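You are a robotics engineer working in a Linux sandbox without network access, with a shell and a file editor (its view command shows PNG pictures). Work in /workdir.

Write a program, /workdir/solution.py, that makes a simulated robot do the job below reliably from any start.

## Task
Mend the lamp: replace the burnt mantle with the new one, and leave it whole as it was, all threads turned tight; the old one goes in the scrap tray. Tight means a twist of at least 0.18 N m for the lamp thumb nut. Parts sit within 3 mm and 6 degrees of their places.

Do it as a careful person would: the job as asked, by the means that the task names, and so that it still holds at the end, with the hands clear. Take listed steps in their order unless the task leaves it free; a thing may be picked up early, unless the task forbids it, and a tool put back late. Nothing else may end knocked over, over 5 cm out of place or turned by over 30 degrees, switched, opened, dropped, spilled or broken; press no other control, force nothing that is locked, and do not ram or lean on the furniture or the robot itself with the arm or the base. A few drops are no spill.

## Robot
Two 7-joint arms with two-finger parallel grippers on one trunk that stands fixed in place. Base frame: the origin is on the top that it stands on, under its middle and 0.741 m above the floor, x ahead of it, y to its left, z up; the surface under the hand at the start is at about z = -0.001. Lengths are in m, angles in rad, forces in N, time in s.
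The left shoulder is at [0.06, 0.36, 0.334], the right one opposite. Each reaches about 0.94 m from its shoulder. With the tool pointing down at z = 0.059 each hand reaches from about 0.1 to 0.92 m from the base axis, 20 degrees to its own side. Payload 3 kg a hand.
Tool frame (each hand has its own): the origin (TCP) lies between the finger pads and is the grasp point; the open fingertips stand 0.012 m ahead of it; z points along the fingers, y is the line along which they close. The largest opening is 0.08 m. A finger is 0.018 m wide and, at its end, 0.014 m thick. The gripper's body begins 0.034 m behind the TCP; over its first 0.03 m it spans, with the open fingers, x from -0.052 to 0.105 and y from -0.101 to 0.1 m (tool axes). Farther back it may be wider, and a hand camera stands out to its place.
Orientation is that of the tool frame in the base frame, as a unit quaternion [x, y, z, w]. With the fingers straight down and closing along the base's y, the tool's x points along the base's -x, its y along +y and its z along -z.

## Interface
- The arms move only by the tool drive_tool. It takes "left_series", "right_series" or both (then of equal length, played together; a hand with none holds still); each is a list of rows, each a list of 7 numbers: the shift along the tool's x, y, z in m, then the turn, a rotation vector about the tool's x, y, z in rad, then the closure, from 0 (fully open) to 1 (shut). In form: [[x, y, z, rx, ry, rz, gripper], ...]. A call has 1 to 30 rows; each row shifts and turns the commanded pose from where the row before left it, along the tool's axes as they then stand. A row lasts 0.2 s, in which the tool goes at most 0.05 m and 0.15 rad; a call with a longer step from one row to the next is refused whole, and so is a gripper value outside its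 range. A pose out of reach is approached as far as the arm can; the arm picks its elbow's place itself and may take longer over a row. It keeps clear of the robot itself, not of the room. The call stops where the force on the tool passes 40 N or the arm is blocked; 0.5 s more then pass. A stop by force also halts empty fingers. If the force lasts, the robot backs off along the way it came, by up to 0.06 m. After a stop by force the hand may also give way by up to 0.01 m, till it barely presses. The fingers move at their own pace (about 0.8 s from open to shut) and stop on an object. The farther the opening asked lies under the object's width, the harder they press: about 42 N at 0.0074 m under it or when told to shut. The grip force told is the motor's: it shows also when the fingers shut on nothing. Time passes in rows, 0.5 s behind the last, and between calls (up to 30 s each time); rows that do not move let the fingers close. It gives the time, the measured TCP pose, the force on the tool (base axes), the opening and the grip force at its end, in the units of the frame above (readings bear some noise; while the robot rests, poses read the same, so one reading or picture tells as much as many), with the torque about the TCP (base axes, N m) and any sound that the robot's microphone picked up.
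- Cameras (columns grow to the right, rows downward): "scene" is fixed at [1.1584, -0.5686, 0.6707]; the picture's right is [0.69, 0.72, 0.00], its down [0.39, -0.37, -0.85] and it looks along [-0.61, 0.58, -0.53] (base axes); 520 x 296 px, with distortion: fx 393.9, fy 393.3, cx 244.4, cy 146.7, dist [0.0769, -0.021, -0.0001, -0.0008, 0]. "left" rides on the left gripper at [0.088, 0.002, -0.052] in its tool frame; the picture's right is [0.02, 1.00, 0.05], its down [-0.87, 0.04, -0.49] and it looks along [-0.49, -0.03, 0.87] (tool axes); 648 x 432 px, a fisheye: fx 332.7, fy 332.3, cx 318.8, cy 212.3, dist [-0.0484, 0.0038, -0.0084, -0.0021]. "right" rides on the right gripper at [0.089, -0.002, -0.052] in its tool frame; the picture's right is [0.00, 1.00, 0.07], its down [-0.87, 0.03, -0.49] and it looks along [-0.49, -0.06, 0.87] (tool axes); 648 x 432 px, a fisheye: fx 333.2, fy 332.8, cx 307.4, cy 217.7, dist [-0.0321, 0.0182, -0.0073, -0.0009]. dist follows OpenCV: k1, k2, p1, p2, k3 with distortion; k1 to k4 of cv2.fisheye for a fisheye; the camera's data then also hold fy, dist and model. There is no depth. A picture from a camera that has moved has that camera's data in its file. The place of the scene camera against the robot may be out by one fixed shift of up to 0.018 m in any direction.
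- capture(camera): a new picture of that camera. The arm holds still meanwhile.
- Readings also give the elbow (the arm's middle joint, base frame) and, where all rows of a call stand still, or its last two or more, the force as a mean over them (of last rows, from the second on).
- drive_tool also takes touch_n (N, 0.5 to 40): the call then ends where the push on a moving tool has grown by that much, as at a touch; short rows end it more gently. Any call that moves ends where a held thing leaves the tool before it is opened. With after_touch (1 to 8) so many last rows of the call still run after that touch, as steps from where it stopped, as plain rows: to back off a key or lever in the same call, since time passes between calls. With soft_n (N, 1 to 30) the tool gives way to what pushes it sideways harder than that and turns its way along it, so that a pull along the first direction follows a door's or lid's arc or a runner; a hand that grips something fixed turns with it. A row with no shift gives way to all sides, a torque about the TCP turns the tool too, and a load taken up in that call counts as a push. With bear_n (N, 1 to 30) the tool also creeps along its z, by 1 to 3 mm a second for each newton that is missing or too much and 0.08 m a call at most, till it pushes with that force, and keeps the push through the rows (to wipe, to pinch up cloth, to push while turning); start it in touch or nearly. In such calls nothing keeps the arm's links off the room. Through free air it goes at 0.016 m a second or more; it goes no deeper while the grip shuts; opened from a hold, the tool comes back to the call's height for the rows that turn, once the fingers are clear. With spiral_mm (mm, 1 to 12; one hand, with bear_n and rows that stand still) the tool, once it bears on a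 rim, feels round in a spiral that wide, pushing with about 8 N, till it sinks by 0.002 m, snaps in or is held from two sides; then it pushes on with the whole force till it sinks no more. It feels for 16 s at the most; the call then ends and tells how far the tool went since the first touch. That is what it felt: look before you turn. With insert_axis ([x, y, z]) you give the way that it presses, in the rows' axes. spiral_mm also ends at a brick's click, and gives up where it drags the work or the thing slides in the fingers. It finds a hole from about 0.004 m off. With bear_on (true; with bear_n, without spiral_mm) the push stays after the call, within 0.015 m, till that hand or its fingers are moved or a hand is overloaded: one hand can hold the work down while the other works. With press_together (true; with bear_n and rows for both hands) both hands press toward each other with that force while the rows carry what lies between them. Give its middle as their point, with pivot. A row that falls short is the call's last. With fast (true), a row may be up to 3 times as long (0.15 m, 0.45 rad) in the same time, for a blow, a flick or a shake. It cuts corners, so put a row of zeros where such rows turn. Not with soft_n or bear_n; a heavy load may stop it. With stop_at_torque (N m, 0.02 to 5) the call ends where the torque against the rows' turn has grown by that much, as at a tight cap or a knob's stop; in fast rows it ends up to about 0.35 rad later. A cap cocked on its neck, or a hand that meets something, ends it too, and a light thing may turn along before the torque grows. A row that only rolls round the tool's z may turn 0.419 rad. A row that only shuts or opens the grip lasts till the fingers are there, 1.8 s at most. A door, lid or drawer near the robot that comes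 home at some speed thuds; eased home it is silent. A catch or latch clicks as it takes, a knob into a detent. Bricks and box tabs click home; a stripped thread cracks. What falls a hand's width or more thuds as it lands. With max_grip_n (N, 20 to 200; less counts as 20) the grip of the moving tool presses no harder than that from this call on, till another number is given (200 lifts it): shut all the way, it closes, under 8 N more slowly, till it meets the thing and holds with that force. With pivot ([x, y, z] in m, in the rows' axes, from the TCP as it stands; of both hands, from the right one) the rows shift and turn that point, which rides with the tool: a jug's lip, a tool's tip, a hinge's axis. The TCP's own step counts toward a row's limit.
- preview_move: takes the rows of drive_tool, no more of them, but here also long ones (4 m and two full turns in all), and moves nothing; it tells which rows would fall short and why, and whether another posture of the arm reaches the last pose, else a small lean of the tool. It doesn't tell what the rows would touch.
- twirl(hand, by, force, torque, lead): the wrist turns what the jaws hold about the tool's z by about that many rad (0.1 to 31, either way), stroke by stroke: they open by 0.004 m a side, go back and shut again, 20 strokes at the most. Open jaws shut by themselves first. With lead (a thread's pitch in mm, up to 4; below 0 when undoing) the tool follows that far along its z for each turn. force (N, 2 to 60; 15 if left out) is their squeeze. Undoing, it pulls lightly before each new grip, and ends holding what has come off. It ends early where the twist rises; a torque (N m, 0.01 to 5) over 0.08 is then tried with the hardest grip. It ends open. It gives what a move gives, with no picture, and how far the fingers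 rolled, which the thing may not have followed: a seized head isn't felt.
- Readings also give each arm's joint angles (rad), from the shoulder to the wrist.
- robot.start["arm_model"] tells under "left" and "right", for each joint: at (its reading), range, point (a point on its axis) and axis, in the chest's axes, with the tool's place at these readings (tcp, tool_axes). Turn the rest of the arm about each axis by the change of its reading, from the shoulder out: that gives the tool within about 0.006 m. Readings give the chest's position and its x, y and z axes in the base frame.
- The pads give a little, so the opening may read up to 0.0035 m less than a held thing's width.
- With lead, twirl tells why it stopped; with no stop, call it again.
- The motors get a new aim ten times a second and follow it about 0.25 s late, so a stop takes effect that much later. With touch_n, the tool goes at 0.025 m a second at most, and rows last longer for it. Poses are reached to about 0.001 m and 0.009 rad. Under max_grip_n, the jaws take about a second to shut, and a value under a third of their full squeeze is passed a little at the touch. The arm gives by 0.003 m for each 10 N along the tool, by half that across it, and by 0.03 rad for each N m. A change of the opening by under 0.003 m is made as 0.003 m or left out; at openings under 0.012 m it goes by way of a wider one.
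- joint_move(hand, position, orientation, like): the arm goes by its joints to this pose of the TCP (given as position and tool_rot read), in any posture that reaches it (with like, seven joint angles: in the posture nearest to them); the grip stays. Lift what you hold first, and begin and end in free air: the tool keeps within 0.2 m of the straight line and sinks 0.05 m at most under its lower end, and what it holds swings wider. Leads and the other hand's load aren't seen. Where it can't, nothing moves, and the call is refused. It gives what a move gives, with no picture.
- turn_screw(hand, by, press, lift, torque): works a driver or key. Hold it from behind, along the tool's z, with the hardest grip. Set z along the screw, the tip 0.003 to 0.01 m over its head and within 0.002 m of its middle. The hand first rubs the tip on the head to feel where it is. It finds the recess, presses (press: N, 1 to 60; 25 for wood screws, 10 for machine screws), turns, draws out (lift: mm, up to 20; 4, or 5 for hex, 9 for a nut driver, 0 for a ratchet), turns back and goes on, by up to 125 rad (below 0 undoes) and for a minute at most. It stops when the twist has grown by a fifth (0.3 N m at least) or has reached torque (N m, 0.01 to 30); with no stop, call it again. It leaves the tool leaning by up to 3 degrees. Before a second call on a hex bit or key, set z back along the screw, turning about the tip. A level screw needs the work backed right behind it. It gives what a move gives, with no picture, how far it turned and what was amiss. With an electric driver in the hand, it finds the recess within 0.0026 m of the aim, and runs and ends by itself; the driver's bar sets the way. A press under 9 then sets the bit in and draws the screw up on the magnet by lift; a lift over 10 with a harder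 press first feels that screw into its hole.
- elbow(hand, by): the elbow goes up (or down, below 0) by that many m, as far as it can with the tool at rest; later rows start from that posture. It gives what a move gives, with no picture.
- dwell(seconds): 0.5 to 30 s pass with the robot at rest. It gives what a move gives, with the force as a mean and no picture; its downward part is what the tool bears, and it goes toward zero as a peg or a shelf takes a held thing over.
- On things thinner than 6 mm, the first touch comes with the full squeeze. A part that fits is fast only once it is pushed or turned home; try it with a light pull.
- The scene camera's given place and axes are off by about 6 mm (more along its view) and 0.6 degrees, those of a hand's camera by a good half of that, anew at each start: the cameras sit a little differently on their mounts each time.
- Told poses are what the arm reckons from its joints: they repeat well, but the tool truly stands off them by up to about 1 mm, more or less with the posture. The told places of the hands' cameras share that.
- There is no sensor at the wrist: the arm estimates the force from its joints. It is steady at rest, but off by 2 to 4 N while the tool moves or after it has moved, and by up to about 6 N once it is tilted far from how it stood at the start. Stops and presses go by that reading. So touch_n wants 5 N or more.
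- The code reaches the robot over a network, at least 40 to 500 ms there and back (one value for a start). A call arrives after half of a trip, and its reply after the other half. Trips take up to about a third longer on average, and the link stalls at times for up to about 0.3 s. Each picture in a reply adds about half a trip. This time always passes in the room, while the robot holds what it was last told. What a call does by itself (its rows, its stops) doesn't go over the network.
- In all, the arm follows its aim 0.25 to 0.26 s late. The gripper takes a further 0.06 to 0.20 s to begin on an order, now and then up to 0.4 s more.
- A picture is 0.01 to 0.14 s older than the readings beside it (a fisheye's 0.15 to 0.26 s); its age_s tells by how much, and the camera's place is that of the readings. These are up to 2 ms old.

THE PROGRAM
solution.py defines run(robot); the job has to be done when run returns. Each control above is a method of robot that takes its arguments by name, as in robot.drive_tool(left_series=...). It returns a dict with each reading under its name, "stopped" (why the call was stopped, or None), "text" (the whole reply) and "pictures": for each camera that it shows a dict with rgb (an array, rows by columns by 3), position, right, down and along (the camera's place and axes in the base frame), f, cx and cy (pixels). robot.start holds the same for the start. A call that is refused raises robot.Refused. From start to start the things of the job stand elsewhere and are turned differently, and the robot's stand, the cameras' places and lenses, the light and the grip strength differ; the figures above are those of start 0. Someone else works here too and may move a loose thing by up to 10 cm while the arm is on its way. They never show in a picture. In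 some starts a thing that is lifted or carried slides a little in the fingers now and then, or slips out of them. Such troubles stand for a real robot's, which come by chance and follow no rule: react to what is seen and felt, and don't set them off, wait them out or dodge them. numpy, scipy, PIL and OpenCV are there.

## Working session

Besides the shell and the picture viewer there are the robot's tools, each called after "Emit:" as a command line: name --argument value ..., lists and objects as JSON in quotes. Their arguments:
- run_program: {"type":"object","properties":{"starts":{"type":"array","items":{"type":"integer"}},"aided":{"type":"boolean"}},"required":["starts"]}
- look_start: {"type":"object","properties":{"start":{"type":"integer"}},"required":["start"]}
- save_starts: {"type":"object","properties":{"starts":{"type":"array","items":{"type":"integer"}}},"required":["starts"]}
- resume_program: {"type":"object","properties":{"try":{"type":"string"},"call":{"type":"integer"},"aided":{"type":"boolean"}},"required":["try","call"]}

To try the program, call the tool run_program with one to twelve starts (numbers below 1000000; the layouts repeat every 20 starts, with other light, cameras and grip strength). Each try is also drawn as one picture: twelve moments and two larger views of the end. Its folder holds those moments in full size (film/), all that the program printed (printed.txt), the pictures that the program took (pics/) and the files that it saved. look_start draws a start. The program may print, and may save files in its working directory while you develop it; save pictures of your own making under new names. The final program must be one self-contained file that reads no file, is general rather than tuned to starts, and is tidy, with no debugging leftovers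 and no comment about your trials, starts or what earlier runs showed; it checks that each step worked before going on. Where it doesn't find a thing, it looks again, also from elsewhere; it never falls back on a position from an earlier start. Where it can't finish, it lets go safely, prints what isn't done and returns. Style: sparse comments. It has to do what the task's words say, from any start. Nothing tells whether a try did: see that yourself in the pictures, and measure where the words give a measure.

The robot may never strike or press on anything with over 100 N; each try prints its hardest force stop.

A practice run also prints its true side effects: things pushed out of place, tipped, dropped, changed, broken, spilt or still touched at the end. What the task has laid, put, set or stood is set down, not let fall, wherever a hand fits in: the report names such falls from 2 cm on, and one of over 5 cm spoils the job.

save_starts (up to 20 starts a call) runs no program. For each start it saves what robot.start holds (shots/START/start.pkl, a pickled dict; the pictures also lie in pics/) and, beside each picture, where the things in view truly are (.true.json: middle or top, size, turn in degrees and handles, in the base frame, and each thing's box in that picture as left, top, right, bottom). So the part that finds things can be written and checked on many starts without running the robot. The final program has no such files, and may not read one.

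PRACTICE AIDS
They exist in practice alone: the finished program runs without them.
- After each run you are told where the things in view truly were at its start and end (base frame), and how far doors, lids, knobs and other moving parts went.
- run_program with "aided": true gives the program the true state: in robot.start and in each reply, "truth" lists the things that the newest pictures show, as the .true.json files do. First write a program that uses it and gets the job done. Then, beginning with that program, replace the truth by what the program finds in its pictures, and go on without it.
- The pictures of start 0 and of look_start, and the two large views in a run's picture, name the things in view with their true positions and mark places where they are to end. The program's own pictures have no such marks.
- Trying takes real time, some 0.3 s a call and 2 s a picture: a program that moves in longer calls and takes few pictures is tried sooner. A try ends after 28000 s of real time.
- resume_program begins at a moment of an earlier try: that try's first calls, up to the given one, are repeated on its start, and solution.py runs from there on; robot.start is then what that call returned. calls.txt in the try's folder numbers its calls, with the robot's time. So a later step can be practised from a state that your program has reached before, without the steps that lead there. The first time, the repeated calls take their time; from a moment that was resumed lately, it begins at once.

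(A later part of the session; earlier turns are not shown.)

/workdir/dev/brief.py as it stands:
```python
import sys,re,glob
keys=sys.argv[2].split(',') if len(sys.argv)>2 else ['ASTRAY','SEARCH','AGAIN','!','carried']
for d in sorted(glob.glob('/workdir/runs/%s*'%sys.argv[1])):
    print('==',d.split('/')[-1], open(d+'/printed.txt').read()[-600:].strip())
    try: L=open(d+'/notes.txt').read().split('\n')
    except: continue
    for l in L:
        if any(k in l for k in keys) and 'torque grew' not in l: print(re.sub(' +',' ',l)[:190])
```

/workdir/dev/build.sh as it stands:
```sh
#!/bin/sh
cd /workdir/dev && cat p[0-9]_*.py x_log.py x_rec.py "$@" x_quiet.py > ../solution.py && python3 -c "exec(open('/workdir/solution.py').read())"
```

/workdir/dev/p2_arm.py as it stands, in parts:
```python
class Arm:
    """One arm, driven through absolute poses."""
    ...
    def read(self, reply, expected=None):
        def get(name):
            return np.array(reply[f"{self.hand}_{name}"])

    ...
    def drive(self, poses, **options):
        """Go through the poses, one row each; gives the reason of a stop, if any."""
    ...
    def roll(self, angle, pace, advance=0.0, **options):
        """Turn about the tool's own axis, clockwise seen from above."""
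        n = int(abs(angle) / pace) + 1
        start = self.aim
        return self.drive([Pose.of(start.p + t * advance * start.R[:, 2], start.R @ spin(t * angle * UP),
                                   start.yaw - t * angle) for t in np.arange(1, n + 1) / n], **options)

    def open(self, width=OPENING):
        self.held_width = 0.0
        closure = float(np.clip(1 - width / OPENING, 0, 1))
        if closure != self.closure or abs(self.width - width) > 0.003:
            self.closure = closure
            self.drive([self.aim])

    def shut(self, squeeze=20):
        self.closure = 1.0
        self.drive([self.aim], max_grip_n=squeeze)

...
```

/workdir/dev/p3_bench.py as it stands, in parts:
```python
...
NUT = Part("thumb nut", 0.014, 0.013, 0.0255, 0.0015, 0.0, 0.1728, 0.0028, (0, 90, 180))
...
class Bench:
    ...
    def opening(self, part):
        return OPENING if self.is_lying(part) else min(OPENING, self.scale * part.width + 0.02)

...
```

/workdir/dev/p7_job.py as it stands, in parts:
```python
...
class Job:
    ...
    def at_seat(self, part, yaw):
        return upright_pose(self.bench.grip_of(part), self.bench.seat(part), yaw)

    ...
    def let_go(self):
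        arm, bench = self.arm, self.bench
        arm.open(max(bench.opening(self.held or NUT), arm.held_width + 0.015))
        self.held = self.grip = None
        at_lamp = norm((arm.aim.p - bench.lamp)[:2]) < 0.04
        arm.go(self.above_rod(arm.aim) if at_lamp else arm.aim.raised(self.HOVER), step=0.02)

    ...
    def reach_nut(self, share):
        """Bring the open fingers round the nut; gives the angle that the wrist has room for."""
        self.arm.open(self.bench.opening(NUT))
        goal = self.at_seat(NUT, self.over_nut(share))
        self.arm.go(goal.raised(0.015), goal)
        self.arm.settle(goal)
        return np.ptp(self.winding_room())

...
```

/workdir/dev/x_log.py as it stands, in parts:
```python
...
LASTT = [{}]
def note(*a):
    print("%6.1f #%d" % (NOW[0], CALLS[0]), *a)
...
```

```bash
cd /workdir/dev && sed -n '170,222p' ../runs/034_start402/notes.txt | sed 's/  */ /g' | cut -c1-170; sed -n '350,362p' ../runs/034_start402/calls.txt
```

```text
 544.1 #282 touch -1.2 mm [-0.1236 0.0102] [ 0.7 -0.1 1.7] 0.0272
 544.1 #283 held thumb nut 0.72 [ 0.6455 -0.0477 -0.1161] [0.0112 0.4032]
 544.1 #283 lamp 0.59 [0.5575 0. 0. 0.6358 0.5058] [ 0.0056 -0.0861 -0.2562 -0.3748 0.1266]
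 544.1 #283 short -1.1 0
 555.5 #287 lamp 0.50 [0.4052 0. 0. 0.5893 0.2653 0.6564] [ 0.2087 1.0872 0.0068 -0.0204 6.362 ]
 555.5 #287 rss 340 STEP tightening the thumb nut
 559.8 #289 lamp 0.58 [0.5559 0. 0. 0.6023 0.3391 0.7205] [-0.0314 -0.0974 0.0214 -0.0095 6.199 ]
 572.7 #295 stroke 5.10 0.0274 [ 1.8 0.6 -0.6] [-0.17 0.02 0.08]
 581.4 #299 elbow [ 0.202 -0.026 0.354 2.389 0.01 0.775 1.744]
 581.4 #300 lamp 0.64 [0.5174 0. 0. 0.5821 0.5097 0.7189] [ 0.1524 0.1134 0.0018 -0.0046 5.2737]
 584.0 #301 elbow [ 0.202 -0.026 0.354 2.389 0.01 0.775 1.744]
 590.9 #304 stroke 5.10 0.0274 [ 2.1 -0.1 -0.1] [-0.04 0.15 0.01]
 598.8 #308 elbow [ 0.115 -0.023 0.442 2.384 0.016 0.778 1.738]
 598.8 #309 lamp 0.66 [0.5129 0. 0. 0.5936 0.5146 0.7701] [-0.2659 0.0328 0.0058 -0.004 4.0075]
 601.3 #310 elbow [ 0.115 -0.023 0.442 2.384 0.016 0.778 1.738]
 612.2 #316 stroke 5.10 0.0266 [-0.4 1.3 -0.1] [-0.36 -0.05 -0.11]
 620.0 #320 elbow [ 0.049 -0.017 0.508 2.382 0.005 0.782 1.747]
 620.0 #321 lamp 0.61 [0.4756 0. 0. 0.5375 0.4889 0.7174] [ 0.1726 -0.035 0.0108 -0.0079 3.2937]
 622.5 #322 elbow [ 0.049 -0.017 0.508 2.382 0.005 0.782 1.747]
 631.9 #327 stroke 5.10 0.0272 [1.7 0. 0.7] [-0.15 0.12 -0.01]
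 639.8 #331 elbow [-0.005 -0.021 0.562 2.388 0.017 0.771 1.737]
 639.8 #332 lamp 0.65 [0.5683 0. 0. 0.574 0.4878 0.7436] [-0.0907 0.0861 0.0084 -0.0065 2.1801]
 642.3 #333 elbow [-0.005 -0.021 0.562 2.388 0.017 0.771 1.737]
 649.3 #336 stroke 5.10 0.0274 [ 2.5 -0.1 1.4] [-0.12 0.24 -0.08]
 657.1 #340 elbow [-0.044 -0.017 0.6 2.388 0.016 0.77 1.74 ]
 657.1 #341 lamp 0.63 [0.5625 0. 0. 0.5743 0.4609 0.7334] [ 0.108 -0.1066 0.0085 -0.0063 1.1768]
 659.8 #342 elbow [-0.044 -0.017 0.6 2.388 0.016 0.77 1.74 ]
 670.6 #348 stroke 4.83 0.0272 [1.7 0.5 0.3] [-0.18 0.07 -0.05]
 678.2 #352 elbow [-0.079 -0.016 0.637 2.388 0.014 0.766 1.744]
 678.2 #353 lamp 0.66 [0.6145 0. 0. 0.5665 0.4787 0.7668] [-0.1178 -0.087 0.0047 -0.0039 0.146 ]
 680.7 #354 elbow [-0.079 -0.016 0.637 2.388 0.014 0.766 1.744]
 689.0 #358 ! drive_tool stopped in row 10 (left hand): the force on the tool passed its limit at 128 N (the readings are from after the stop); the commanded pose is now 
 689.0 #358 twisted [ 0.4246 -1.6001 -3.083 ] 0.0266 [ 0.5 -0.2 -1.8] [ 0.02 0.01 -0.09]
 690.3 #359 twist 0.90: -0.07
 694.4 #362 elbow [-0.084 -0.014 0.641 2.382 0.012 0.77 1.738]
 694.4 #363 lamp 0.56 [0.5846 0. 0. 0.6388 0.2573 0.7011] [-0.1945 -2.0898 -0.0222 0.0094 0.4289]
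 697.0 #364 elbow [-0.084 -0.014 0.641 2.382 0.012 0.77 1.738]
 708.8 #371 ! drive_tool stopped in row 10 (left hand): the torque grew by the amount asked; the commanded pose is now the measured one
 708.8 #371 twisted [-0.254 0.1764 -0.866 ] 0.0266 [0.8 3.8 2.1] [-0.46 0.13 -0.21]
 710.2 #372 twist 0.90: 0.45
 714.3 #375 elbow [-0.086 -0.017 0.648 2.391 0.003 0.756 1.754]
 714.3 #376 lamp 0.58 [0.5934 0. 0. 0.6481 0.2946 0.7031] [ 0.1408 -0.2543 -0.0216 0.0096 0.3834]
 716.9 #377 elbow [-0.086 -0.017 0.648 2.391 0.003 0.756 1.754]
 726.6 #383 ! drive_tool stopped in row 5 (left hand): the torque grew by the amount asked; the commanded pose is now the measured one
 726.6 #383 twisted [ 0.8046 -0.5695 -0.8205] 0.0266 [ 0.1 2.3 -0.4] [-0.19 -0.06 -0.01]
 728.2 #384 twist 0.90: 0.45
 729.5 #385 rss 340 STEP checking the lamp
 732.0 #387 elbow [-0.086 -0.01 0.646 2.384 0.012 0.764 1.232]
 732.0 #388 lamp 0.61 [0.4881 0. 0. 0.6754 0.3936 0.7419] [ 3.0324 1.6744 -0.0132 0.015 0.1767]
 734.5 #389 elbow [-0.086 -0.01 0.646 2.384 0.012 0.764 1.232]
 738.9 #391 elbow [ 0. -0.009 0.562 2.382 0.007 0.766 -2.838]
 738.9 #392 lamp 0.57 [0.4009 0. 0. 0.5857 0.4427 0.6524] [ 0.0974 0.0715 -0.0014 -0.002 0.7119]
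 741.4 #393 elbow [ 0. -0.009 0.562 2.382 0.007 0.766 -2.838]
350 673.5 s drive_tool
351 676.9 s drive_tool
352 678.2 s elbow
353 679.0 s capture
354 680.7 s elbow
355 682.3 s drive_tool
356 684.4 s drive_tool
357 686.0 s drive_tool
358 689.0 s drive_tool
359 690.3 s drive_tool
360 691.7 s drive_tool
361 693.1 s drive_tool
362 694.4 s elbow
```

```bash
cd /workdir/runs && grep -H "passed its limit" */notes.txt */printed.txt | sed 's/  */ /g' | cut -c1-170 | head -20; python3 - <<'E'
import re,glob,numpy as np
np.set_printoptions(precision=2,suppress=True,linewidth=200)
R=[]
for f in sorted(glob.glob('/workdir/runs/0[1-3]*/notes.txt')):
    if f.split('/')[3]<'018': continue
    L=open(f).read().split('\n')
    for i,l in enumerate(L):
        if 'twisted' in l:
            v=[float(x) for x in re.findall(r'-?\d+\.\d*',l.split('twisted')[1])]; a,t=re.findall(r'-?\d+\.\d*',L[i+1].split('twist')[1])[:2] if 'twist' in L[i+1] else (0,0)
            R.append(v+[float(a),float(t),'torque grew' in L[i-1]])
R=np.array(R); print(len(R))
for name,m in (('undo',R[:,10]<0),('tight-free',(R[:,10]>0)&(R[:,11]<0.1)),('tight',(R[:,10]>0)&(R[:,11]>=0.1))):
    print(name,m.sum(),'z',np.percentile(R[m,2],[0,5,25,50,75,95,100]),'fz',np.percentile(R[m,6],[0,5,50,95,100]),'w',np.percentile(R[m,3]*1e3,[0,50,100]))
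E
```

```text
013_start101/notes.txt: 29.0 #9 ! joint_move stops so far: 1, the hardest at 57 N | stopped (right hand): the force on the tool passed its limit at 57 N (the readings are
013_start102/notes.txt: 31.5 #9 ! joint_move stops so far: 1, the hardest at 64 N | stopped (right hand): the force on the tool passed its limit at 64 N (the readings are
013_start106/notes.txt: 32.0 #9 ! joint_move stops so far: 1, the hardest at 53 N | stopped (right hand): the force on the tool passed its limit at 53 N (the readings are
013_start109/notes.txt: 29.4 #9 ! joint_move stops so far: 1, the hardest at 71 N | stopped (right hand): the force on the tool passed its limit at 71 N (the readings are
014_start118/notes.txt: 584.7 #336 ! drive_tool stops so far: 1, the hardest at 40 N | stopped in row 1 (right hand): the force on the tool passed its limit at 40 N (the 
014_start120/notes.txt: 610.8 #417 ! drive_tool stops so far: 1, the hardest at 66 N | stopped in row 1 (left hand): the force on the tool passed its limit at 66 N (the r
014_start120/notes.txt: 610.8 #417 tighten 2.94 [0.5378 0.0438 0.1853] [-2.5 -1.9 0.4] 0.05 [ 0.13 -0.13 0.16] stopped in row 1 (left hand): the force on the tool passed 
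014_start120/notes.txt: 617.9 #423 ! drive_tool stops so far: 2, the hardest at 66 N | stopped in row 3 (left hand): the force on the tool passed its limit at 64 N (the r
014_start120/notes.txt: 617.9 #423 tighten 0.12 [0.5392 0.0441 0.1864] [ 0.1 -0.4 2.3] 0.09 [ 0.31 -0.08 0.08] stopped in row 3 (left hand): the force on the tool passed 
026_start219/notes.txt: 102.8 #44 ! drive_tool stops so far: 1, the hardest at 40 N | stopped in row 8 (right hand): the force on the tool passed its limit at 40 N (the r
026_start219/notes.txt: 104.0 #45 ! drive_tool stops so far: 2, the hardest at 40 N | stopped in row 3 (right hand): the force on the tool passed its limit at 40 N (the r
034_start402/notes.txt: 689.0 #358 ! drive_tool stopped in row 10 (left hand): the force on the tool passed its limit at 128 N (the readings are from after the stop); the
011_start1/printed.txt: 13.5 #5 ! drive_tool stops so far: 1, the hardest at 69 N | stopped in row 9 (right hand): the force on the tool passed its limit at 69 N (the rea
170
undo 47 z [-0.97 -0.72 -0.34 -0.01  0.15  0.69  1.01] fz [10.4  10.63 11.8  13.97 14.4 ] w [24.6 27.6 29.2]
tight-free 28 z [-3.08 -1.87 -0.99 -0.47 -0.2   0.15  0.34] fz [-1.8   9.22 11.9  13.39 14.1 ] w [24.5 26.9 29.3]
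tight 91 z [-1.83 -1.64 -1.11 -0.91 -0.68  0.    0.33] fz [-1.7  -0.85  2.1  13.3  14.4 ] w [24.6 27.4 28.9]
```

```bash
cd /workdir/dev && cat > /tmp/body.py <<'E'
def st(j,tag):
    a=j.arm; t=LASTT[0].get('lamp thumb nut'); l=LASTT[0].get('paraffin lamp')
    note('X',tag,np.round(1e3*(a.pose.p-j.at_seat(NUT,0).p),1),a.width,a.force,a.torque,t and (t['yaw'],t['tilt']),l and l['yaw'])
def pre(j, robot):
    a=j.arm
    for k in range(12):
        ang=0.9*(-1)**k; start=a.aim
        a.shut(200); st(j,'shut'); a.drive([a.aim]*3,bear_n=12); st(j,'bear')
        a.roll(ang,0.1,bear_n=12,stop_at_torque=0.45); st(j,'roll')
        a.open(j.bench.opening(NUT)); j.let_go(); j.reach_nut(1-0.03*k)
E
./py mk_resume.py 034_start402 355 /tmp/body.py
```

```text
state of 353 tighten_nut/reach_nut/over_nut/over_lamp/find_lamp
```

Emit:
resume_program --try "034_start402" --call 355 --aided true

```text
start 402: the program ran to its end; ended at 904 s after 141 calls; force stops 1, the hardest at 52 N; side effects: the hand isn't clear of pl hood; pl nut was turned back after it was tightened; picture: runs/035_start402/film.png
truly, at the start (base frame, m): paraffin lamp middle [0.468, 0.099, 0.096], turned -178.0 degrees; new mantle middle [0.73, -0.014, 0.02], turned 75.0 degrees; lamp globe middle [0.477, 0.099, 0.118], turned -178.0 degrees; lamp hood middle [0.477, 0.099, 0.166], turned -178.0 degrees; lamp thumb nut middle [0.477, 0.099, 0.191], turned -178.0 degrees; burnt mantle middle [0.477, 0.099, 0.119], turned -178.0 degrees; scrap top [0.287, -0.048, 0.001], turned 177.0 degrees; leaflet middle [0.57, -0.214, 0.133], turned -180.0 degrees
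truly, at the end (base frame, m): paraffin lamp middle [0.471, 0.097, 0.096], turned 178.0 degrees; lamp globe middle [0.48, 0.096, 0.118], turned 143.0 degrees; lamp hood middle [0.48, 0.097, 0.166], turned 175.0 degrees; lamp thumb nut middle [0.48, 0.096, 0.191], turned 2.0 degrees; burnt mantle middle [0.276, -0.033, 0.023], turned -137.0 degrees; scrap top [0.287, -0.048, 0.001], turned 177.0 degrees; scrap tray middle [0.287, -0.048, 0.011], turned 177.0 degrees; leaflet middle [0.57, -0.214, 0.133], turned -180.0 degrees
```

```bash
cd /workdir/dev && python3 brief.py 035 'X ,!' | cut -c1-130
```

```text
== 035_start402 
 684.3 #1 X shut [-0.2 -0.4 -0.2] 0.0272 [ 1.6 -0.7 0.6] [-0.05 0.02 0.03] (-50.0, 0) -179.0
 685.9 #2 X bear [-0.1 -0.5 -0.2] 0.0272 [-3.1 2.1 13.2] [-0.04 0.12 0.05] (-50.0, 0) -179.0
 688.9 #3 X roll [ 0.5 -0.4 -1.5] 0.0266 [-1.8 0.7 12.2] [-0.29 0.1 -0.05] (-54.0, 0) 179.0
 704.7 #14 X shut [-0.1 0.7 0.6] 0.0272 [0.9 0.2 1. ] [-0.11 0. 0.04] (-54.0, 0) 179.0
 706.3 #15 X bear [0. 0.6 0.6] 0.0272 [-3.8 3. 13.4] [-0.1 0.13 0.11] (-54.0, 0) 179.0
 708.1 #16 X roll [-0.2 0.6 0.7] 0.0272 [-3.6 4.3 11.9] [-0.18 0.27 -0.04] (-37.0, 0) 179.0
 719.8 #24 X shut [-0.1 0.3 -0.2] 0.027 [0.4 1.5 0.7] [-0.14 0.1 0.05] (-37.0, 0) 179.0
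 721.3 #25 X bear [-0. 0.2 -0.2] 0.027 [-3.2 3.8 12.1] [-0.1 0.2 0.05] (-37.0, 0) 179.0
 725.1 #26 X roll [ 1.8 -0.5 -0.7] 0.027 [-0.8 2.9 12.2] [-0.07 0.01 0.05] (-75.0, 0) 177.0
 738.0 #35 X shut [-0. -0.1 0.3] 0.027 [2.2 1.1 1. ] [-0.15 0.08 0.04] (-75.0, 0) 177.0
 739.6 #36 X bear [ 0.1 -0.1 0.3] 0.027 [-1.8 3.4 12.5] [-0.12 0.18 0.09] (-75.0, 0) 177.0
 742.8 #37 ! drive_tool stopped in row 10 (left hand): the force on the tool passed its limit at 52 N (the readings are from after
 742.8 #37 X roll [-0. -0.2 -1.1] 0.0266 [-2. 0.2 3.2] [ 0.09 -0.23 -0.05] (-43.0, 0) 177.0
 756.7 #46 X shut [ 0.1 0.1 -0.4] 0.0272 [1. 1.6 1. ] [-0.33 0.1 0.04] (-43.0, 0) 177.0
 758.2 #47 X bear [ 0.2 -0. -0.4] 0.0272 [-3.9 4.5 14. ] [-0.27 0.15 0.06] (-43.0, 0) 177.0
 761.7 #48 X roll [ 0.7 -0.4 -0.7] 0.0265 [-0.4 0.7 1.1] [ 0.08 -0.04 -0.01] (-80.0, 0) 177.0
 777.0 #59 X shut [0.2 0.2 0.4] 0.027 [2.4 0.9 0.6] [-0.11 0.27 0. ] (-80.0, 0) 177.0
 778.6 #60 X bear [0.4 0.1 0.4] 0.027 [-1.9 3.6 11.9] [-0.04 0.31 -0.02] (-80.0, 0) 177.0
 781.3 #61 X roll [ 0.3 -1.2 -0.5] 0.0265 [ 0.6 2.4 -0.1] [-0.25 0.12 0.02] (-75.0, 0) 178.0
 795.6 #72 X shut [ 0.6 0.4 -0.1] 0.0266 [ 0.8 2.1 -1.2] [-0.25 0.19 -0.13] (-75.0, 0) 178.0
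 797.2 #73 X bear [ 0.8 0.3 -0.2] 0.0266 [-4. 5.6 12.7] [-0.19 0.26 -0.08] (-75.0, 0) 178.0
 800.0 #74 X roll [ 1.2 -0.1 -0.6] 0.0266 [ 1.8 0.8 -0.3] [-0.26 0.18 0. ] (-80.0, 0) 178.0
 814.1 #85 X shut [-0. 0.1 0. ] 0.027 [ 2.7 -0.9 0.7] [-0.02 0.21 -0.05] (-80.0, 0) 178.0
 815.6 #86 X bear [ 0.1 -0. 0. ] 0.027 [-1.8 2.3 11.6] [ 0.06 0.21 -0.04] (-80.0, 0) 178.0
 819.4 #87 X roll [ 0.6 1.1 -0.6] 0.0265 [-1.2 3.1 12.2] [ 0. 0.28 -0.05] (-39.0, 0) 179.0
 835.1 #98 X shut [-0.1 0.2 0.1] 0.0265 [1.7 3.3 0.9] [-0.15 0.26 0.2 ] (-39.0, 0) 179.0
 836.7 #99 X bear [0.1 0.1 0.1] 0.0265 [-2.3 5.3 11.2] [-0.19 0.28 0.08] (-39.0, 0) 179.0
 840.4 #100 X roll [ 1.3 -1.5 -0.9] 0.0272 [ 0.5 3.9 13. ] [-0.21 0.17 0.21] (-76.0, 0) 178.0
 851.9 #108 X shut [-0.1 -0.1 -0.2] 0.0265 [ 1.6 -0.8 -0.1] [ 0.07 -0.06 0.22] (-76.0, 0) 178.0
 853.5 #109 X bear [-0.1 -0.1 -0.2] 0.0265 [-3.2 2.2 12.1] [-0.1 0.09 0.09] (-76.0, 0) 178.0
 856.9 #110 X roll [ 0.2 0.1 -0.5] 0.0265 [-1.6 1.5 9.8] [ 0.08 0.13 -0.08] (-27.0, 0) 178.0
 869.9 #119 X shut [ 0.3 -0.2 0.3] 0.0265 [ 1.1 -0.2 -1.3] [-0.14 0.1 0. ] (-26.0, 0) 178.0
 871.5 #120 X bear [ 0.4 -0.2 0.3] 0.0265 [-4.6 4.2 13.6] [-0.09 0.14 -0.04] (-26.0, 0) 178.0
 874.5 #121 X roll [ 0.1 -0.5 -0.5] 0.0265 [-0.5 -0.9 7. ] [0.04 0.11 0.1 ] (-50.0, 0) 178.0
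 885.8 #129 X shut [0. 0.1 0.5] 0.0272 [1.5 1.5 1.9] [-0.22 0.09 0.04] (-50.0, 0) 178.0
 887.4 #130 X bear [ 0. -0. 0.5] 0.0272 [-2.7 4.4 13.8] [-0.19 0.12 0.01] (-50.0, 0) 178.0
 890.3 #131 X roll [ 0.1 -0.2 0.7] 0.0272 [-4.1 3.4 14.2] [-0.17 0.27 -0.06] (2.0, 0) 178.0
```

```bash
cd /workdir/runs && cat 01[89]*/notes.txt 02*/notes.txt 034*/notes.txt | grep -o "stopped in row [0-9]* .*torque grew" | awk '{print $4}' | sort -n | uniq -c | tr '\n' ';'; cat ../dev/tight.py; cd ../dev; cat > /tmp/body.py <<'E'
GF=[0]; _read=Arm.read
def read(a,reply,expected=None):
    GF[0]=reply[a.hand+'_gripper_force']; return _read(a,reply,expected)
Arm.read=read
def st(j,tag):
    a=j.arm; t=LASTT[0].get('lamp thumb nut'); l=LASTT[0].get('paraffin lamp')
    note('X',tag,np.round(1e3*(a.pose.p-j.at_seat(NUT,0).p),1),'%.0f'%np.degrees(a.pose.yaw),a.width,GF[0],a.force,a.torque[2],t and t['yaw'],l and l['yaw'])
def pre(j, robot):
    a=j.arm
    a.shut(200); st(j,'shut')
    for k in range(9): a.roll(-0.099,0.1); st(j,'-')
    for k in range(16): a.roll(0.099,0.1); st(j,'+')
    a.open(j.bench.opening(NUT)); st(j,'open'); j.let_go()
E
./py mk_resume.py 034_start402 355 /tmp/body.py
```

```text
      9 3;     13 4;      8 5;      8 6;      7 7;      7 8;      2 9;      7 10;import pickle,glob,sys,re
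for d in sorted(glob.glob('/workdir/runs/%s*'%sys.argv[1])):
    L=pickle.load(open(d+'/log.pkl','rb')); N=open(d+'/notes.txt').read()
    tw=[(int(a),float(b),float(c)) for a,b,c in re.findall(r'#(\d+) +twist (0\.\d+): (\S+)',N)]
    out=[]
    for n,ang,val in tw:
        a=[e for e in L if e['n']<n][-1]['T']; b=[e for e in L if e['n']>n][0]['T']
        dy=lambda k:(b[k]['yaw']-a[k]['yaw']+180)%360-180
        try: out.append('%.2f(nut %d lamp %d)'%(val,dy('paraffin lamp')-dy('lamp thumb nut'),-dy('paraffin lamp')))
        except KeyError: out.append('%.2f(?)'%val)
    print(d[-3:],*out)
state of 353 tighten_nut/reach_nut/over_nut/over_lamp/find_lamp
```

Emit:
resume_program --try "034_start402" --call 355 --aided true

```text
start 402: the program ran to its end; ended at 719 s after 28 calls; force stops 0; side effects: the hand isn't clear of pl nut; picture: runs/036_start402/film.png
truly, at the start (base frame, m): paraffin lamp middle [0.468, 0.099, 0.096], turned -178.0 degrees; new mantle middle [0.73, -0.014, 0.02], turned 75.0 degrees; lamp globe middle [0.477, 0.099, 0.118], turned -178.0 degrees; lamp hood middle [0.477, 0.099, 0.166], turned -178.0 degrees; lamp thumb nut middle [0.477, 0.099, 0.191], turned -178.0 degrees; burnt mantle middle [0.477, 0.099, 0.119], turned -178.0 degrees; scrap top [0.287, -0.048, 0.001], turned 177.0 degrees; leaflet middle [0.57, -0.214, 0.133], turned -180.0 degrees
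truly, at the end (base frame, m): paraffin lamp middle [0.468, 0.1, 0.096], turned -179.0 degrees; lamp globe middle [0.477, 0.101, 0.118], turned 147.0 degrees; lamp hood middle [0.477, 0.101, 0.166], turned 180.0 degrees; lamp thumb nut middle [0.477, 0.1, 0.191], turned -74.0 degrees; burnt mantle middle [0.276, -0.033, 0.023], turned -137.0 degrees; scrap top [0.287, -0.048, 0.001], turned 177.0 degrees; scrap tray middle [0.287, -0.048, 0.011], turned 177.0 degrees; leaflet middle [0.57, -0.214, 0.133], turned -180.0 degrees
```

```bash
cd /workdir/dev && python3 brief.py 036 'X ,!' | cut -c1-130
```

```text
== 036_start402 
 683.8 #1 X shut [-0.2 -0.4 -0.2] 68 0.0272 34.3 [ 1.5 -0.6 0.6] 0.03 -50.0 -179.0
 685.0 #2 X - [-0.2 -0.4 -0.2] 74 0.0272 33.7 [1.3 0.8 0.4] -0.04 -44.0 -179.0
 686.1 #3 X - [-0.2 -0.4 -0.1] 80 0.0272 34.3 [1.2 0.8 0.8] -0.13 -38.0 -179.0
 687.3 #4 X - [-0.2 -0.4 -0.1] 85 0.0272 33.9 [0.8 1.7 1.1] 0.0 -33.0 -179.0
 691.3 #5 X - [-0.3 -0.5 -0.3] 91 0.0272 33.7 [0.2 0.9 1. ] -0.02 -27.0 -179.0
 692.5 #6 X - [-0.3 -0.5 -0.4] 97 0.0272 33.9 [0.4 1.2 2.2] -0.07 -21.0 -179.0
 693.7 #7 X - [-0.3 -0.4 -0.4] 103 0.0272 34.1 [0.9 0. 1.3] 0.02 -16.0 -179.0
 694.8 #8 X - [-0.4 -0.4 -0.4] 108 0.0272 33.9 [2.3 1.3 0.8] 0.07 -10.0 -179.0
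 696.0 #9 X - [-0.4 -0.5 -0.4] 114 0.0272 33.5 [ 3.5 -0.3 1.7] 0.01 -4.0 -179.0
 697.1 #10 X - [-0.4 -0.4 -0.4] 120 0.0272 33.9 [2.3 0.3 1.3] -0.09 2.0 -179.0
 698.3 #11 X + [-0.4 -0.4 -0.5] 114 0.0272 34.2 [ 2.9 0.1 -0.1] -0.09 -4.0 -179.0
 699.4 #12 X + [-0.3 -0.4 -0.5] 108 0.0272 33.8 [0.9 0.3 1.4] -0.06 -10.0 -179.0
 700.6 #13 X + [-0.4 -0.4 -0.5] 103 0.0272 34.3 [2. 1.1 1.9] 0.09 -15.0 -179.0
 701.7 #14 X + [-0.3 -0.4 -0.5] 97 0.0272 33.6 [-0.1 0.7 1.4] -0.04 -21.0 -179.0
 702.9 #15 X + [-0.3 -0.4 -0.5] 91 0.0272 34.0 [ 0.9 -0.6 2.4] -0.13 -27.0 -179.0
 704.0 #16 X + [-0.3 -0.5 -0.5] 86 0.0272 33.7 [1.9 0.2 1.6] 0.05 -32.0 -179.0
 705.1 #17 X + [-0.3 -0.5 -0.5] 80 0.0272 33.7 [2.6 0.8 0. ] -0.01 -38.0 -179.0
 706.3 #18 X + [-0.3 -0.5 -0.5] 74 0.0272 34.2 [ 1.1 0.5 -0.1] -0.1 -44.0 -179.0
 707.5 #19 X + [-0.3 -0.5 -0.5] 69 0.0272 33.6 [ 1.5 0.7 -0.6] 0.04 -49.0 -179.0
 708.6 #20 X + [-0.3 -0.5 -0.5] 63 0.0272 34.5 [ 1.2 1.1 -1.7] -0.02 -55.0 -179.0
 709.8 #21 X + [-0.3 -0.5 -0.5] 57 0.0272 33.4 [ 0.8 0.4 -0.5] 0.04 -60.0 -179.0
 710.9 #22 X + [-0.2 -0.5 -0.5] 52 0.0272 34.2 [ 0.3 0.3 -1.9] 0.07 -64.0 -179.0
 712.1 #23 X + [-0.3 -0.6 -0.6] 46 0.0266 33.8 [-0.2 0.4 -1. ] 0.03 -64.0 -179.0
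 713.2 #24 X + [-0.3 -0.6 -0.6] 41 0.0266 33.9 [ 1.3 0.3 -0.5] 0.22 -65.0 -179.0
 714.5 #25 X + [-0.2 -0.5 -0.6] 35 0.0265 34.0 [ 1.7 -0.1 -0.8] 0.31 -69.0 -179.0
 715.6 #26 X + [-0.1 -0.5 -0.6] 30 0.0265 34.1 [1.8 0.8 0.2] 0.34 -73.0 -179.0
 716.9 #27 X open [-0.2 -0.4 -0.6] 29 0.0475 0.1 [1.2 1.2 0.3] 0.01 -74.0 -179.0
```

```bash
cd /workdir/runs && grep -E "!|X roll" 035_start402/notes.txt | sed 's/  */ /g' | cut -c1-330 | head -24
```

```text
 688.9 #3 X roll [ 0.5 -0.4 -1.5] 0.0266 [-1.8 0.7 12.2] [-0.29 0.1 -0.05] (-54.0, 0) 179.0
 708.1 #16 X roll [-0.2 0.6 0.7] 0.0272 [-3.6 4.3 11.9] [-0.18 0.27 -0.04] (-37.0, 0) 179.0
 725.1 #26 X roll [ 1.8 -0.5 -0.7] 0.027 [-0.8 2.9 12.2] [-0.07 0.01 0.05] (-75.0, 0) 177.0
 742.8 #37 ! drive_tool stopped in row 10 (left hand): the force on the tool passed its limit at 52 N (the readings are from after the stop); the commanded pose is now the measured one
 742.8 #37 X roll [-0. -0.2 -1.1] 0.0266 [-2. 0.2 3.2] [ 0.09 -0.23 -0.05] (-43.0, 0) 177.0
 761.7 #48 ! drive_tool stopped in row 10 (left hand): the torque grew by the amount asked; the commanded pose is now the measured one
 761.7 #48 X roll [ 0.7 -0.4 -0.7] 0.0265 [-0.4 0.7 1.1] [ 0.08 -0.04 -0.01] (-80.0, 0) 177.0
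 781.3 #61 ! drive_tool stopped in row 7 (left hand): the torque grew by the amount asked; the commanded pose is now the measured one
 781.3 #61 X roll [ 0.3 -1.2 -0.5] 0.0265 [ 0.6 2.4 -0.1] [-0.25 0.12 0.02] (-75.0, 0) 178.0
 800.0 #74 ! drive_tool stopped in row 8 (left hand): the torque grew by the amount asked; the commanded pose is now the measured one
 800.0 #74 X roll [ 1.2 -0.1 -0.6] 0.0266 [ 1.8 0.8 -0.3] [-0.26 0.18 0. ] (-80.0, 0) 178.0
 819.4 #87 X roll [ 0.6 1.1 -0.6] 0.0265 [-1.2 3.1 12.2] [ 0. 0.28 -0.05] (-39.0, 0) 179.0
 840.4 #100 X roll [ 1.3 -1.5 -0.9] 0.0272 [ 0.5 3.9 13. ] [-0.21 0.17 0.21] (-76.0, 0) 178.0
 856.9 #110 X roll [ 0.2 0.1 -0.5] 0.0265 [-1.6 1.5 9.8] [ 0.08 0.13 -0.08] (-27.0, 0) 178.0
 874.5 #121 X roll [ 0.1 -0.5 -0.5] 0.0265 [-0.5 -0.9 7. ] [0.04 0.11 0.1 ] (-50.0, 0) 178.0
 890.3 #131 X roll [ 0.1 -0.2 0.7] 0.0272 [-4.1 3.4 14.2] [-0.17 0.27 -0.06] (2.0, 0) 178.0
```

```bash
cd /workdir/dev; cat > /tmp/hd.py <<'E'
GF=[0]; _read=Arm.read
def read(a,reply,expected=None):
    GF[0]=reply[a.hand+'_gripper_force']; return _read(a,reply,expected)
Arm.read=read
def st(j,tag):
    a=j.arm; T=LASTT[0]
    note('X',tag,np.round(1e3*(a.pose.p-j.at_seat(NUT,0).p),1),'%.0f'%np.degrees(a.pose.yaw),a.width,GF[0],a.force,a.torque[2],[T[k]['yaw'] for k in ('lamp thumb nut','lamp hood','paraffin lamp') if k in T])
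E
(cat /tmp/hd.py; cat <<'E'
def pre(j, robot):
    a=j.arm
    a.shut(200); st(j,'shut'); a.drive([a.aim]*3,bear_n=12); st(j,'bear')
    a.roll(0.9,0.1,bear_n=12,stop_at_torque=0.45); st(j,'roll')
    for k in range(4): a.roll(-0.29,0.1,bear_n=12); st(j,'-')
    for k in range(4): a.roll(0.29,0.1,bear_n=12); st(j,'+')
    a.open(j.bench.opening(NUT)); st(j,'open'); j.let_go()
E
) > /tmp/body.py; ./py mk_resume.py 034_start402 355 /tmp/body.py
```

```text
state of 353 tighten_nut/reach_nut/over_nut/over_lamp/find_lamp
```

Emit:
resume_program --try "034_start402" --call 355 --aided true

```text
start 402: the program ran to its end; ended at 704 s after 13 calls; force stops 0; side effects: pl tank broken; the hand isn't clear of pl nut; picture: runs/037_start402/film.png
truly, at the start (base frame, m): paraffin lamp middle [0.468, 0.099, 0.096], turned -178.0 degrees; new mantle middle [0.73, -0.014, 0.02], turned 75.0 degrees; lamp globe middle [0.477, 0.099, 0.118], turned -178.0 degrees; lamp hood middle [0.477, 0.099, 0.166], turned -178.0 degrees; lamp thumb nut middle [0.477, 0.099, 0.191], turned -178.0 degrees; burnt mantle middle [0.477, 0.099, 0.119], turned -178.0 degrees; scrap top [0.287, -0.048, 0.001], turned 177.0 degrees; leaflet middle [0.57, -0.214, 0.133], turned -180.0 degrees
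truly, at the end (base frame, m): paraffin lamp middle [0.469, 0.1, 0.096], turned 179.0 degrees; lamp globe middle [0.478, 0.1, 0.118], turned 145.0 degrees; lamp hood middle [0.478, 0.1, 0.166], turned 178.0 degrees; lamp thumb nut middle [0.478, 0.1, 0.191], turned -58.0 degrees; burnt mantle middle [0.276, -0.033, 0.023], turned -137.0 degrees; scrap top [0.287, -0.048, 0.001], turned 177.0 degrees; scrap tray middle [0.287, -0.048, 0.011], turned 177.0 degrees; leaflet middle [0.57, -0.214, 0.133], turned -180.0 degrees
```

```bash
cd /workdir/dev && grep -E "X |!" ../runs/037_start402/notes.txt | sed 's/  */ /g' | cut -c1-130
```

```text
 684.3 #1 X shut [-0.2 -0.4 -0.2] 68 0.0272 34.3 [ 1.6 -0.7 0.6] 0.03 [-50.0, 180.0, -179.0]
 685.9 #2 X bear [-0.1 -0.5 -0.2] 68 0.0272 34.1 [-3.1 2.1 13.2] 0.05 [-50.0, 180.0, -179.0]
 688.9 #3 ! drive_tool heard: crash
 688.9 #3 X roll [ 0.2 -0.7 -1.7] 17 0.0266 33.5 [-0.8 -0.4 12.3] 0.03 [-58.0, 178.0, 179.0]
 690.5 #4 X - [ 0.3 -0.8 -1.8] 33 0.0266 34.0 [-0.2 -0.3 12.4] -0.09 [-42.0, 178.0, 179.0]
 692.0 #5 X - [ 0.5 -0.9 -1.8] 50 0.0266 33.9 [-1.1 -0.4 9.9] -0.14 [-25.0, 178.0, 179.0]
 693.6 #6 X - [ 0.6 -1. -1.8] 67 0.0266 34.3 [-2.4 -0.4 12. ] -0.07 [-9.0, 178.0, 179.0]
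 695.1 #7 X - [ 0.6 -1.3 -1.5] 83 0.0266 34.4 [ 0.1 -0.7 11.4] 0.02 [8.0, 178.0, 179.0]
 696.7 #8 X + [ 0.4 -1.2 -1.6] 67 0.0266 34.3 [ 1.1 -0.9 9.7] -0.03 [-8.0, 178.0, 179.0]
 698.2 #9 X + [ 0.3 -1.1 -1.8] 50 0.0266 33.8 [ 0.1 -1.2 10.8] -0.06 [-25.0, 178.0, 179.0]
 699.7 #10 X + [ 0.3 -1. -1.9] 34 0.0266 34.2 [-0.7 2.1 10.7] -0.13 [-42.0, 178.0, 179.0]
 701.2 #11 X + [ 0.1 -0.7 -2.1] 17 0.0266 34.3 [-2.2 1.4 11.8] 0.06 [-58.0, 178.0, 179.0]
 703.0 #12 X open [ 0.1 -0.7 -2.2] 17 0.0475 0.0 [0.4 1.6 0.3] -0.03 [-58.0, 178.0, 179.0]
```

```bash
cd /workdir/dev; (cat /tmp/hd.py; cat <<'E'
def pre(j, robot):
    a=j.arm
    a.shut(200); st(j,'shut'); a.drive([a.aim]*3,bear_n=12); st(j,'bear')
    for k in range(12): a.roll(0.09,0.1,bear_n=12); st(j,'+')
    a.open(j.bench.opening(NUT)); st(j,'open'); j.let_go()
E
) > /tmp/body.py; ./py mk_resume.py 034_start402 355 /tmp/body.py
```

```text
state of 353 tighten_nut/reach_nut/over_nut/over_lamp/find_lamp
```

Emit:
resume_program --try "034_start402" --call 355 --aided true

```text
start 402: the program ran to its end; ended at 703 s after 16 calls; force stops 0; side effects: the hand isn't clear of pl nut; picture: runs/038_start402/film.png
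truly, at the start (base frame, m): paraffin lamp middle [0.468, 0.099, 0.096], turned -178.0 degrees; new mantle middle [0.73, -0.014, 0.02], turned 75.0 degrees; lamp globe middle [0.477, 0.099, 0.118], turned -178.0 degrees; lamp hood middle [0.477, 0.099, 0.166], turned -178.0 degrees; lamp thumb nut middle [0.477, 0.099, 0.191], turned -178.0 degrees; burnt mantle middle [0.477, 0.099, 0.119], turned -178.0 degrees; scrap top [0.287, -0.048, 0.001], turned 177.0 degrees; leaflet middle [0.57, -0.214, 0.133], turned -180.0 degrees
truly, at the end (base frame, m): paraffin lamp middle [0.469, 0.101, 0.096], turned -179.0 degrees; lamp globe middle [0.477, 0.101, 0.118], turned 147.0 degrees; lamp hood middle [0.478, 0.101, 0.166], turned 179.0 degrees; lamp thumb nut middle [0.478, 0.101, 0.191], turned -79.0 degrees; burnt mantle middle [0.276, -0.033, 0.023], turned -137.0 degrees; scrap top [0.287, -0.048, 0.001], turned 177.0 degrees; scrap tray middle [0.287, -0.048, 0.011], turned 177.0 degrees; leaflet middle [0.57, -0.214, 0.133], turned -180.0 degrees
```

```bash
cd /workdir/dev && grep -E "X |!" ../runs/038_start402/notes.txt | sed 's/  */ /g' | cut -c1-130
```

```text
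 683.8 #1 X shut [-0.2 -0.4 -0.2] 68 0.0272 34.3 [ 1.5 -0.6 0.6] 0.03 [-50.0, 180.0, -179.0]
 685.4 #2 X bear [-0.1 -0.5 -0.2] 68 0.0272 33.7 [-2.9 1.8 11. ] 0.04 [-50.0, 180.0, -179.0]
 686.5 #3 X + [-0.1 -0.5 -0.2] 64 0.0272 34.3 [-4.5 3.1 14. ] 0.1 [-54.0, 180.0, -179.0]
 687.7 #4 X + [-0.1 -0.5 -0.3] 58 0.0272 33.9 [-2.4 2.4 12.4] 0.07 [-60.0, 180.0, -179.0]
 688.9 #5 X + [-0.1 -0.5 -0.7] 54 0.027 33.7 [-1.8 2. 11.3] 0.04 [-61.0, 180.0, -179.0]
 690.1 #6 X + [-0.3 -0.8 -0.9] 48 0.0266 33.8 [ 0.2 -0.6 11.4] 0.02 [-61.0, 180.0, -179.0]
 691.3 #7 X + [-0.1 -0.6 -0.9] 43 0.0266 33.4 [-2.3 2.2 11.9] 0.23 [-64.0, 180.0, -179.0]
 692.5 #8 X + [-0.1 -0.6 -0.9] 38 0.0265 33.7 [-2.4 2.4 11. ] 0.16 [-68.0, 180.0, -179.0]
 693.6 #9 X + [ 0. -0.5 -0.9] 33 0.0265 34.4 [-3.3 1.4 10.8] 0.28 [-71.0, 180.0, -179.0]
 694.8 #10 X + [ 0.2 -0.5 -0.9] 28 0.0266 34.4 [-3.3 2.3 13.4] 0.32 [-75.0, 180.0, -179.0]
 696.0 #11 X + [ 0.1 -0.1 -0.7] 23 0.0266 34.7 [-1.7 0. 10.9] 0.47 [-78.0, 180.0, -179.0]
 697.1 #12 X + [-0.1 -0.2 -0.7] 18 0.027 33.5 [-0.7 3.2 13.7] 0.3 [-79.0, 180.0, -179.0]
 698.2 #13 X + [ 0.6 0. -0.7] 12 0.0272 34.4 [ 2.6 -1.1 9.2] 0.14 [-79.0, 179.0, -179.0]
 699.6 #14 X + [ 0.2 -0.2 -0.7] 7 0.0272 33.9 [ 1.4 1.4 12.7] 0.07 [-79.0, 179.0, -179.0]
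 701.4 #15 X open [ 0.2 -0.1 -0.8] 7 0.0472 0.1 [2. 0.8 1.2] -0.03 [-79.0, 179.0, -179.0]
```

```bash
cd /workdir/dev; (cat /tmp/hd.py; cat <<'E'
def pre(j, robot):
    a=j.arm
    a.shut(200); a.drive([a.aim]*3,bear_n=12); st(j,'bear')
    a.roll(0.63,0.1,bear_n=12); st(j,'roll .63')
    a.roll(0.27,0.1,bear_n=12); st(j,'roll .27')
    for k in range(4): a.roll(0.5,0.1,bear_n=12); st(j,'roll .5')
    a.open(j.bench.opening(NUT)); st(j,'open'); j.let_go()
E
) > /tmp/body.py; ./py mk_resume.py 034_start402 355 /tmp/body.py
```

```text
state of 353 tighten_nut/reach_nut/over_nut/over_lamp/find_lamp
```

Emit:
resume_program --try "034_start402" --call 355 --aided true

```text
start 402: the program ran to its end; ended at 701 s after 10 calls; force stops 0; side effects: the hand isn't clear of pl nut; picture: runs/039_start402/film.png
truly, at the start (base frame, m): paraffin lamp middle [0.468, 0.099, 0.096], turned -178.0 degrees; new mantle middle [0.73, -0.014, 0.02], turned 75.0 degrees; lamp globe middle [0.477, 0.099, 0.118], turned -178.0 degrees; lamp hood middle [0.477, 0.099, 0.166], turned -178.0 degrees; lamp thumb nut middle [0.477, 0.099, 0.191], turned -178.0 degrees; burnt mantle middle [0.477, 0.099, 0.119], turned -178.0 degrees; scrap top [0.287, -0.048, 0.001], turned 177.0 degrees; leaflet middle [0.57, -0.214, 0.133], turned -180.0 degrees
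truly, at the end (base frame, m): paraffin lamp middle [0.469, 0.101, 0.096], turned 177.0 degrees; lamp globe middle [0.478, 0.1, 0.118], turned 147.0 degrees; lamp hood middle [0.479, 0.1, 0.166], turned -180.0 degrees; lamp thumb nut middle [0.478, 0.1, 0.191], turned -82.0 degrees; burnt mantle middle [0.276, -0.033, 0.023], turned -137.0 degrees; scrap top [0.287, -0.048, 0.001], turned 177.0 degrees; scrap tray middle [0.287, -0.048, 0.011], turned 177.0 degrees; leaflet middle [0.57, -0.214, 0.133], turned -180.0 degrees
```

```bash
cd /workdir/dev && grep -E "X |!" ../runs/039_start402/notes.txt | sed 's/  */ /g' | cut -c1-130; grep -B8 -A6 "66 N (the" ../runs/014_start120/notes.txt | sed 's/  */ /g' | cut -c1-130 | head -30; grep -n "def tighten_nut" -A32 ../runs/014_start120/solution.py
```

```text
 685.4 #2 X bear [-0.1 -0.5 -0.2] 68 0.0272 33.7 [-2.9 1.8 11. ] 0.04 [-50.0, 180.0, -179.0]
 687.7 #3 X roll .63 [ 0.5 -0.5 -0.9] 33 0.0268 34.4 [-0.4 1.1 12.8] 0.11 [-67.0, -179.0, 177.0]
 689.3 #4 X roll .27 [ 0.7 -0.3 -0.8] 17 0.0272 34.0 [ 0.6 -0.6 12.7] 0.3 [-78.0, -179.0, 177.0]
 691.4 #5 X roll .5 [ 0.6 -0.2 -0.8] -11 0.0268 34.0 [-0.3 0.6 12.9] 0.21 [-80.0, -179.0, 177.0]
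 693.6 #6 X roll .5 [ 1.2 -0.7 -0.9] -39 0.0266 34.4 [ 0.6 -0.5 11. ] 0.32 [-80.0, -179.0, 177.0]
 695.7 #7 X roll .5 [ 0.9 -1.9 -0.9] -68 0.0266 34.5 [ 2.1 -1.5 10.2] 0.23 [-81.0, -180.0, 177.0]
 697.9 #8 X roll .5 [ 0.1 -2.4 -0.7] -97 0.0266 34.3 [-2.1 -3.2 13.9] 0.14 [-82.0, -180.0, 177.0]
 699.7 #9 X open [ 0.1 -2.4 -0.8] -97 0.0475 0.1 [2.3 0. 0.2] -0.18 [-82.0, -180.0, 177.0]
 564.0 #394 tighten nut gap 1.0 slack 1.7 rel yaw 246.0 lamp yaw 61.0 [0.542, 0.052, 0.09]
 569.9 #398 take thumb nut 0.0255 [ 2.3 -0.4 -2.1]
 581.0 #401 tighten 3.01 [0.5379 0.0437 0.1863] [-1.6 -2.7 13.9] -0.03 [0.42 0.03 0.06] None
 581.0 #402 tighten nut gap 1.0 slack 1.1 rel yaw 75.0 lamp yaw 61.0 [0.542, 0.052, 0.09]
 587.1 #406 take thumb nut 0.0247 [-1.4 -2.1 -1. ]
 595.8 #409 tighten 3.00 [0.538 0.0437 0.1869] [-3.4 0.4 12.5] 0.02 [ 0.06 -0.08 0.04] None
 595.8 #410 tighten nut gap 0.0 slack 0.6 rel yaw 266.0 lamp yaw 61.0 [0.542, 0.052, 0.09]
 601.9 #414 take thumb nut 0.0247 [ 1. -3.3 -0.6]
 610.8 #417 ! drive_tool stops so far: 1, the hardest at 66 N | stopped in row 1 (left hand): the force on the tool passed its lim
 610.8 #417 tighten 2.94 [0.5378 0.0438 0.1853] [-2.5 -1.9 0.4] 0.05 [ 0.13 -0.13 0.16] stopped in row 1 (left hand): the force on
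 610.8 #418 tighten nut gap 0.0 slack 0.0 rel yaw 102.0 lamp yaw 60.0 [0.542, 0.052, 0.09]
 612.0 #419 ! drive_tool stops so far: 1, the hardest at 66 N
 614.3 #420 ! drive_tool stops so far: 1, the hardest at 66 N
 615.5 #421 ! drive_tool stops so far: 1, the hardest at 66 N
 615.5 #421 take thumb nut 0.0251 [-3.3 2. 0.4]
 616.8 #422 ! drive_tool stops so far: 1, the hardest at 66 N
```

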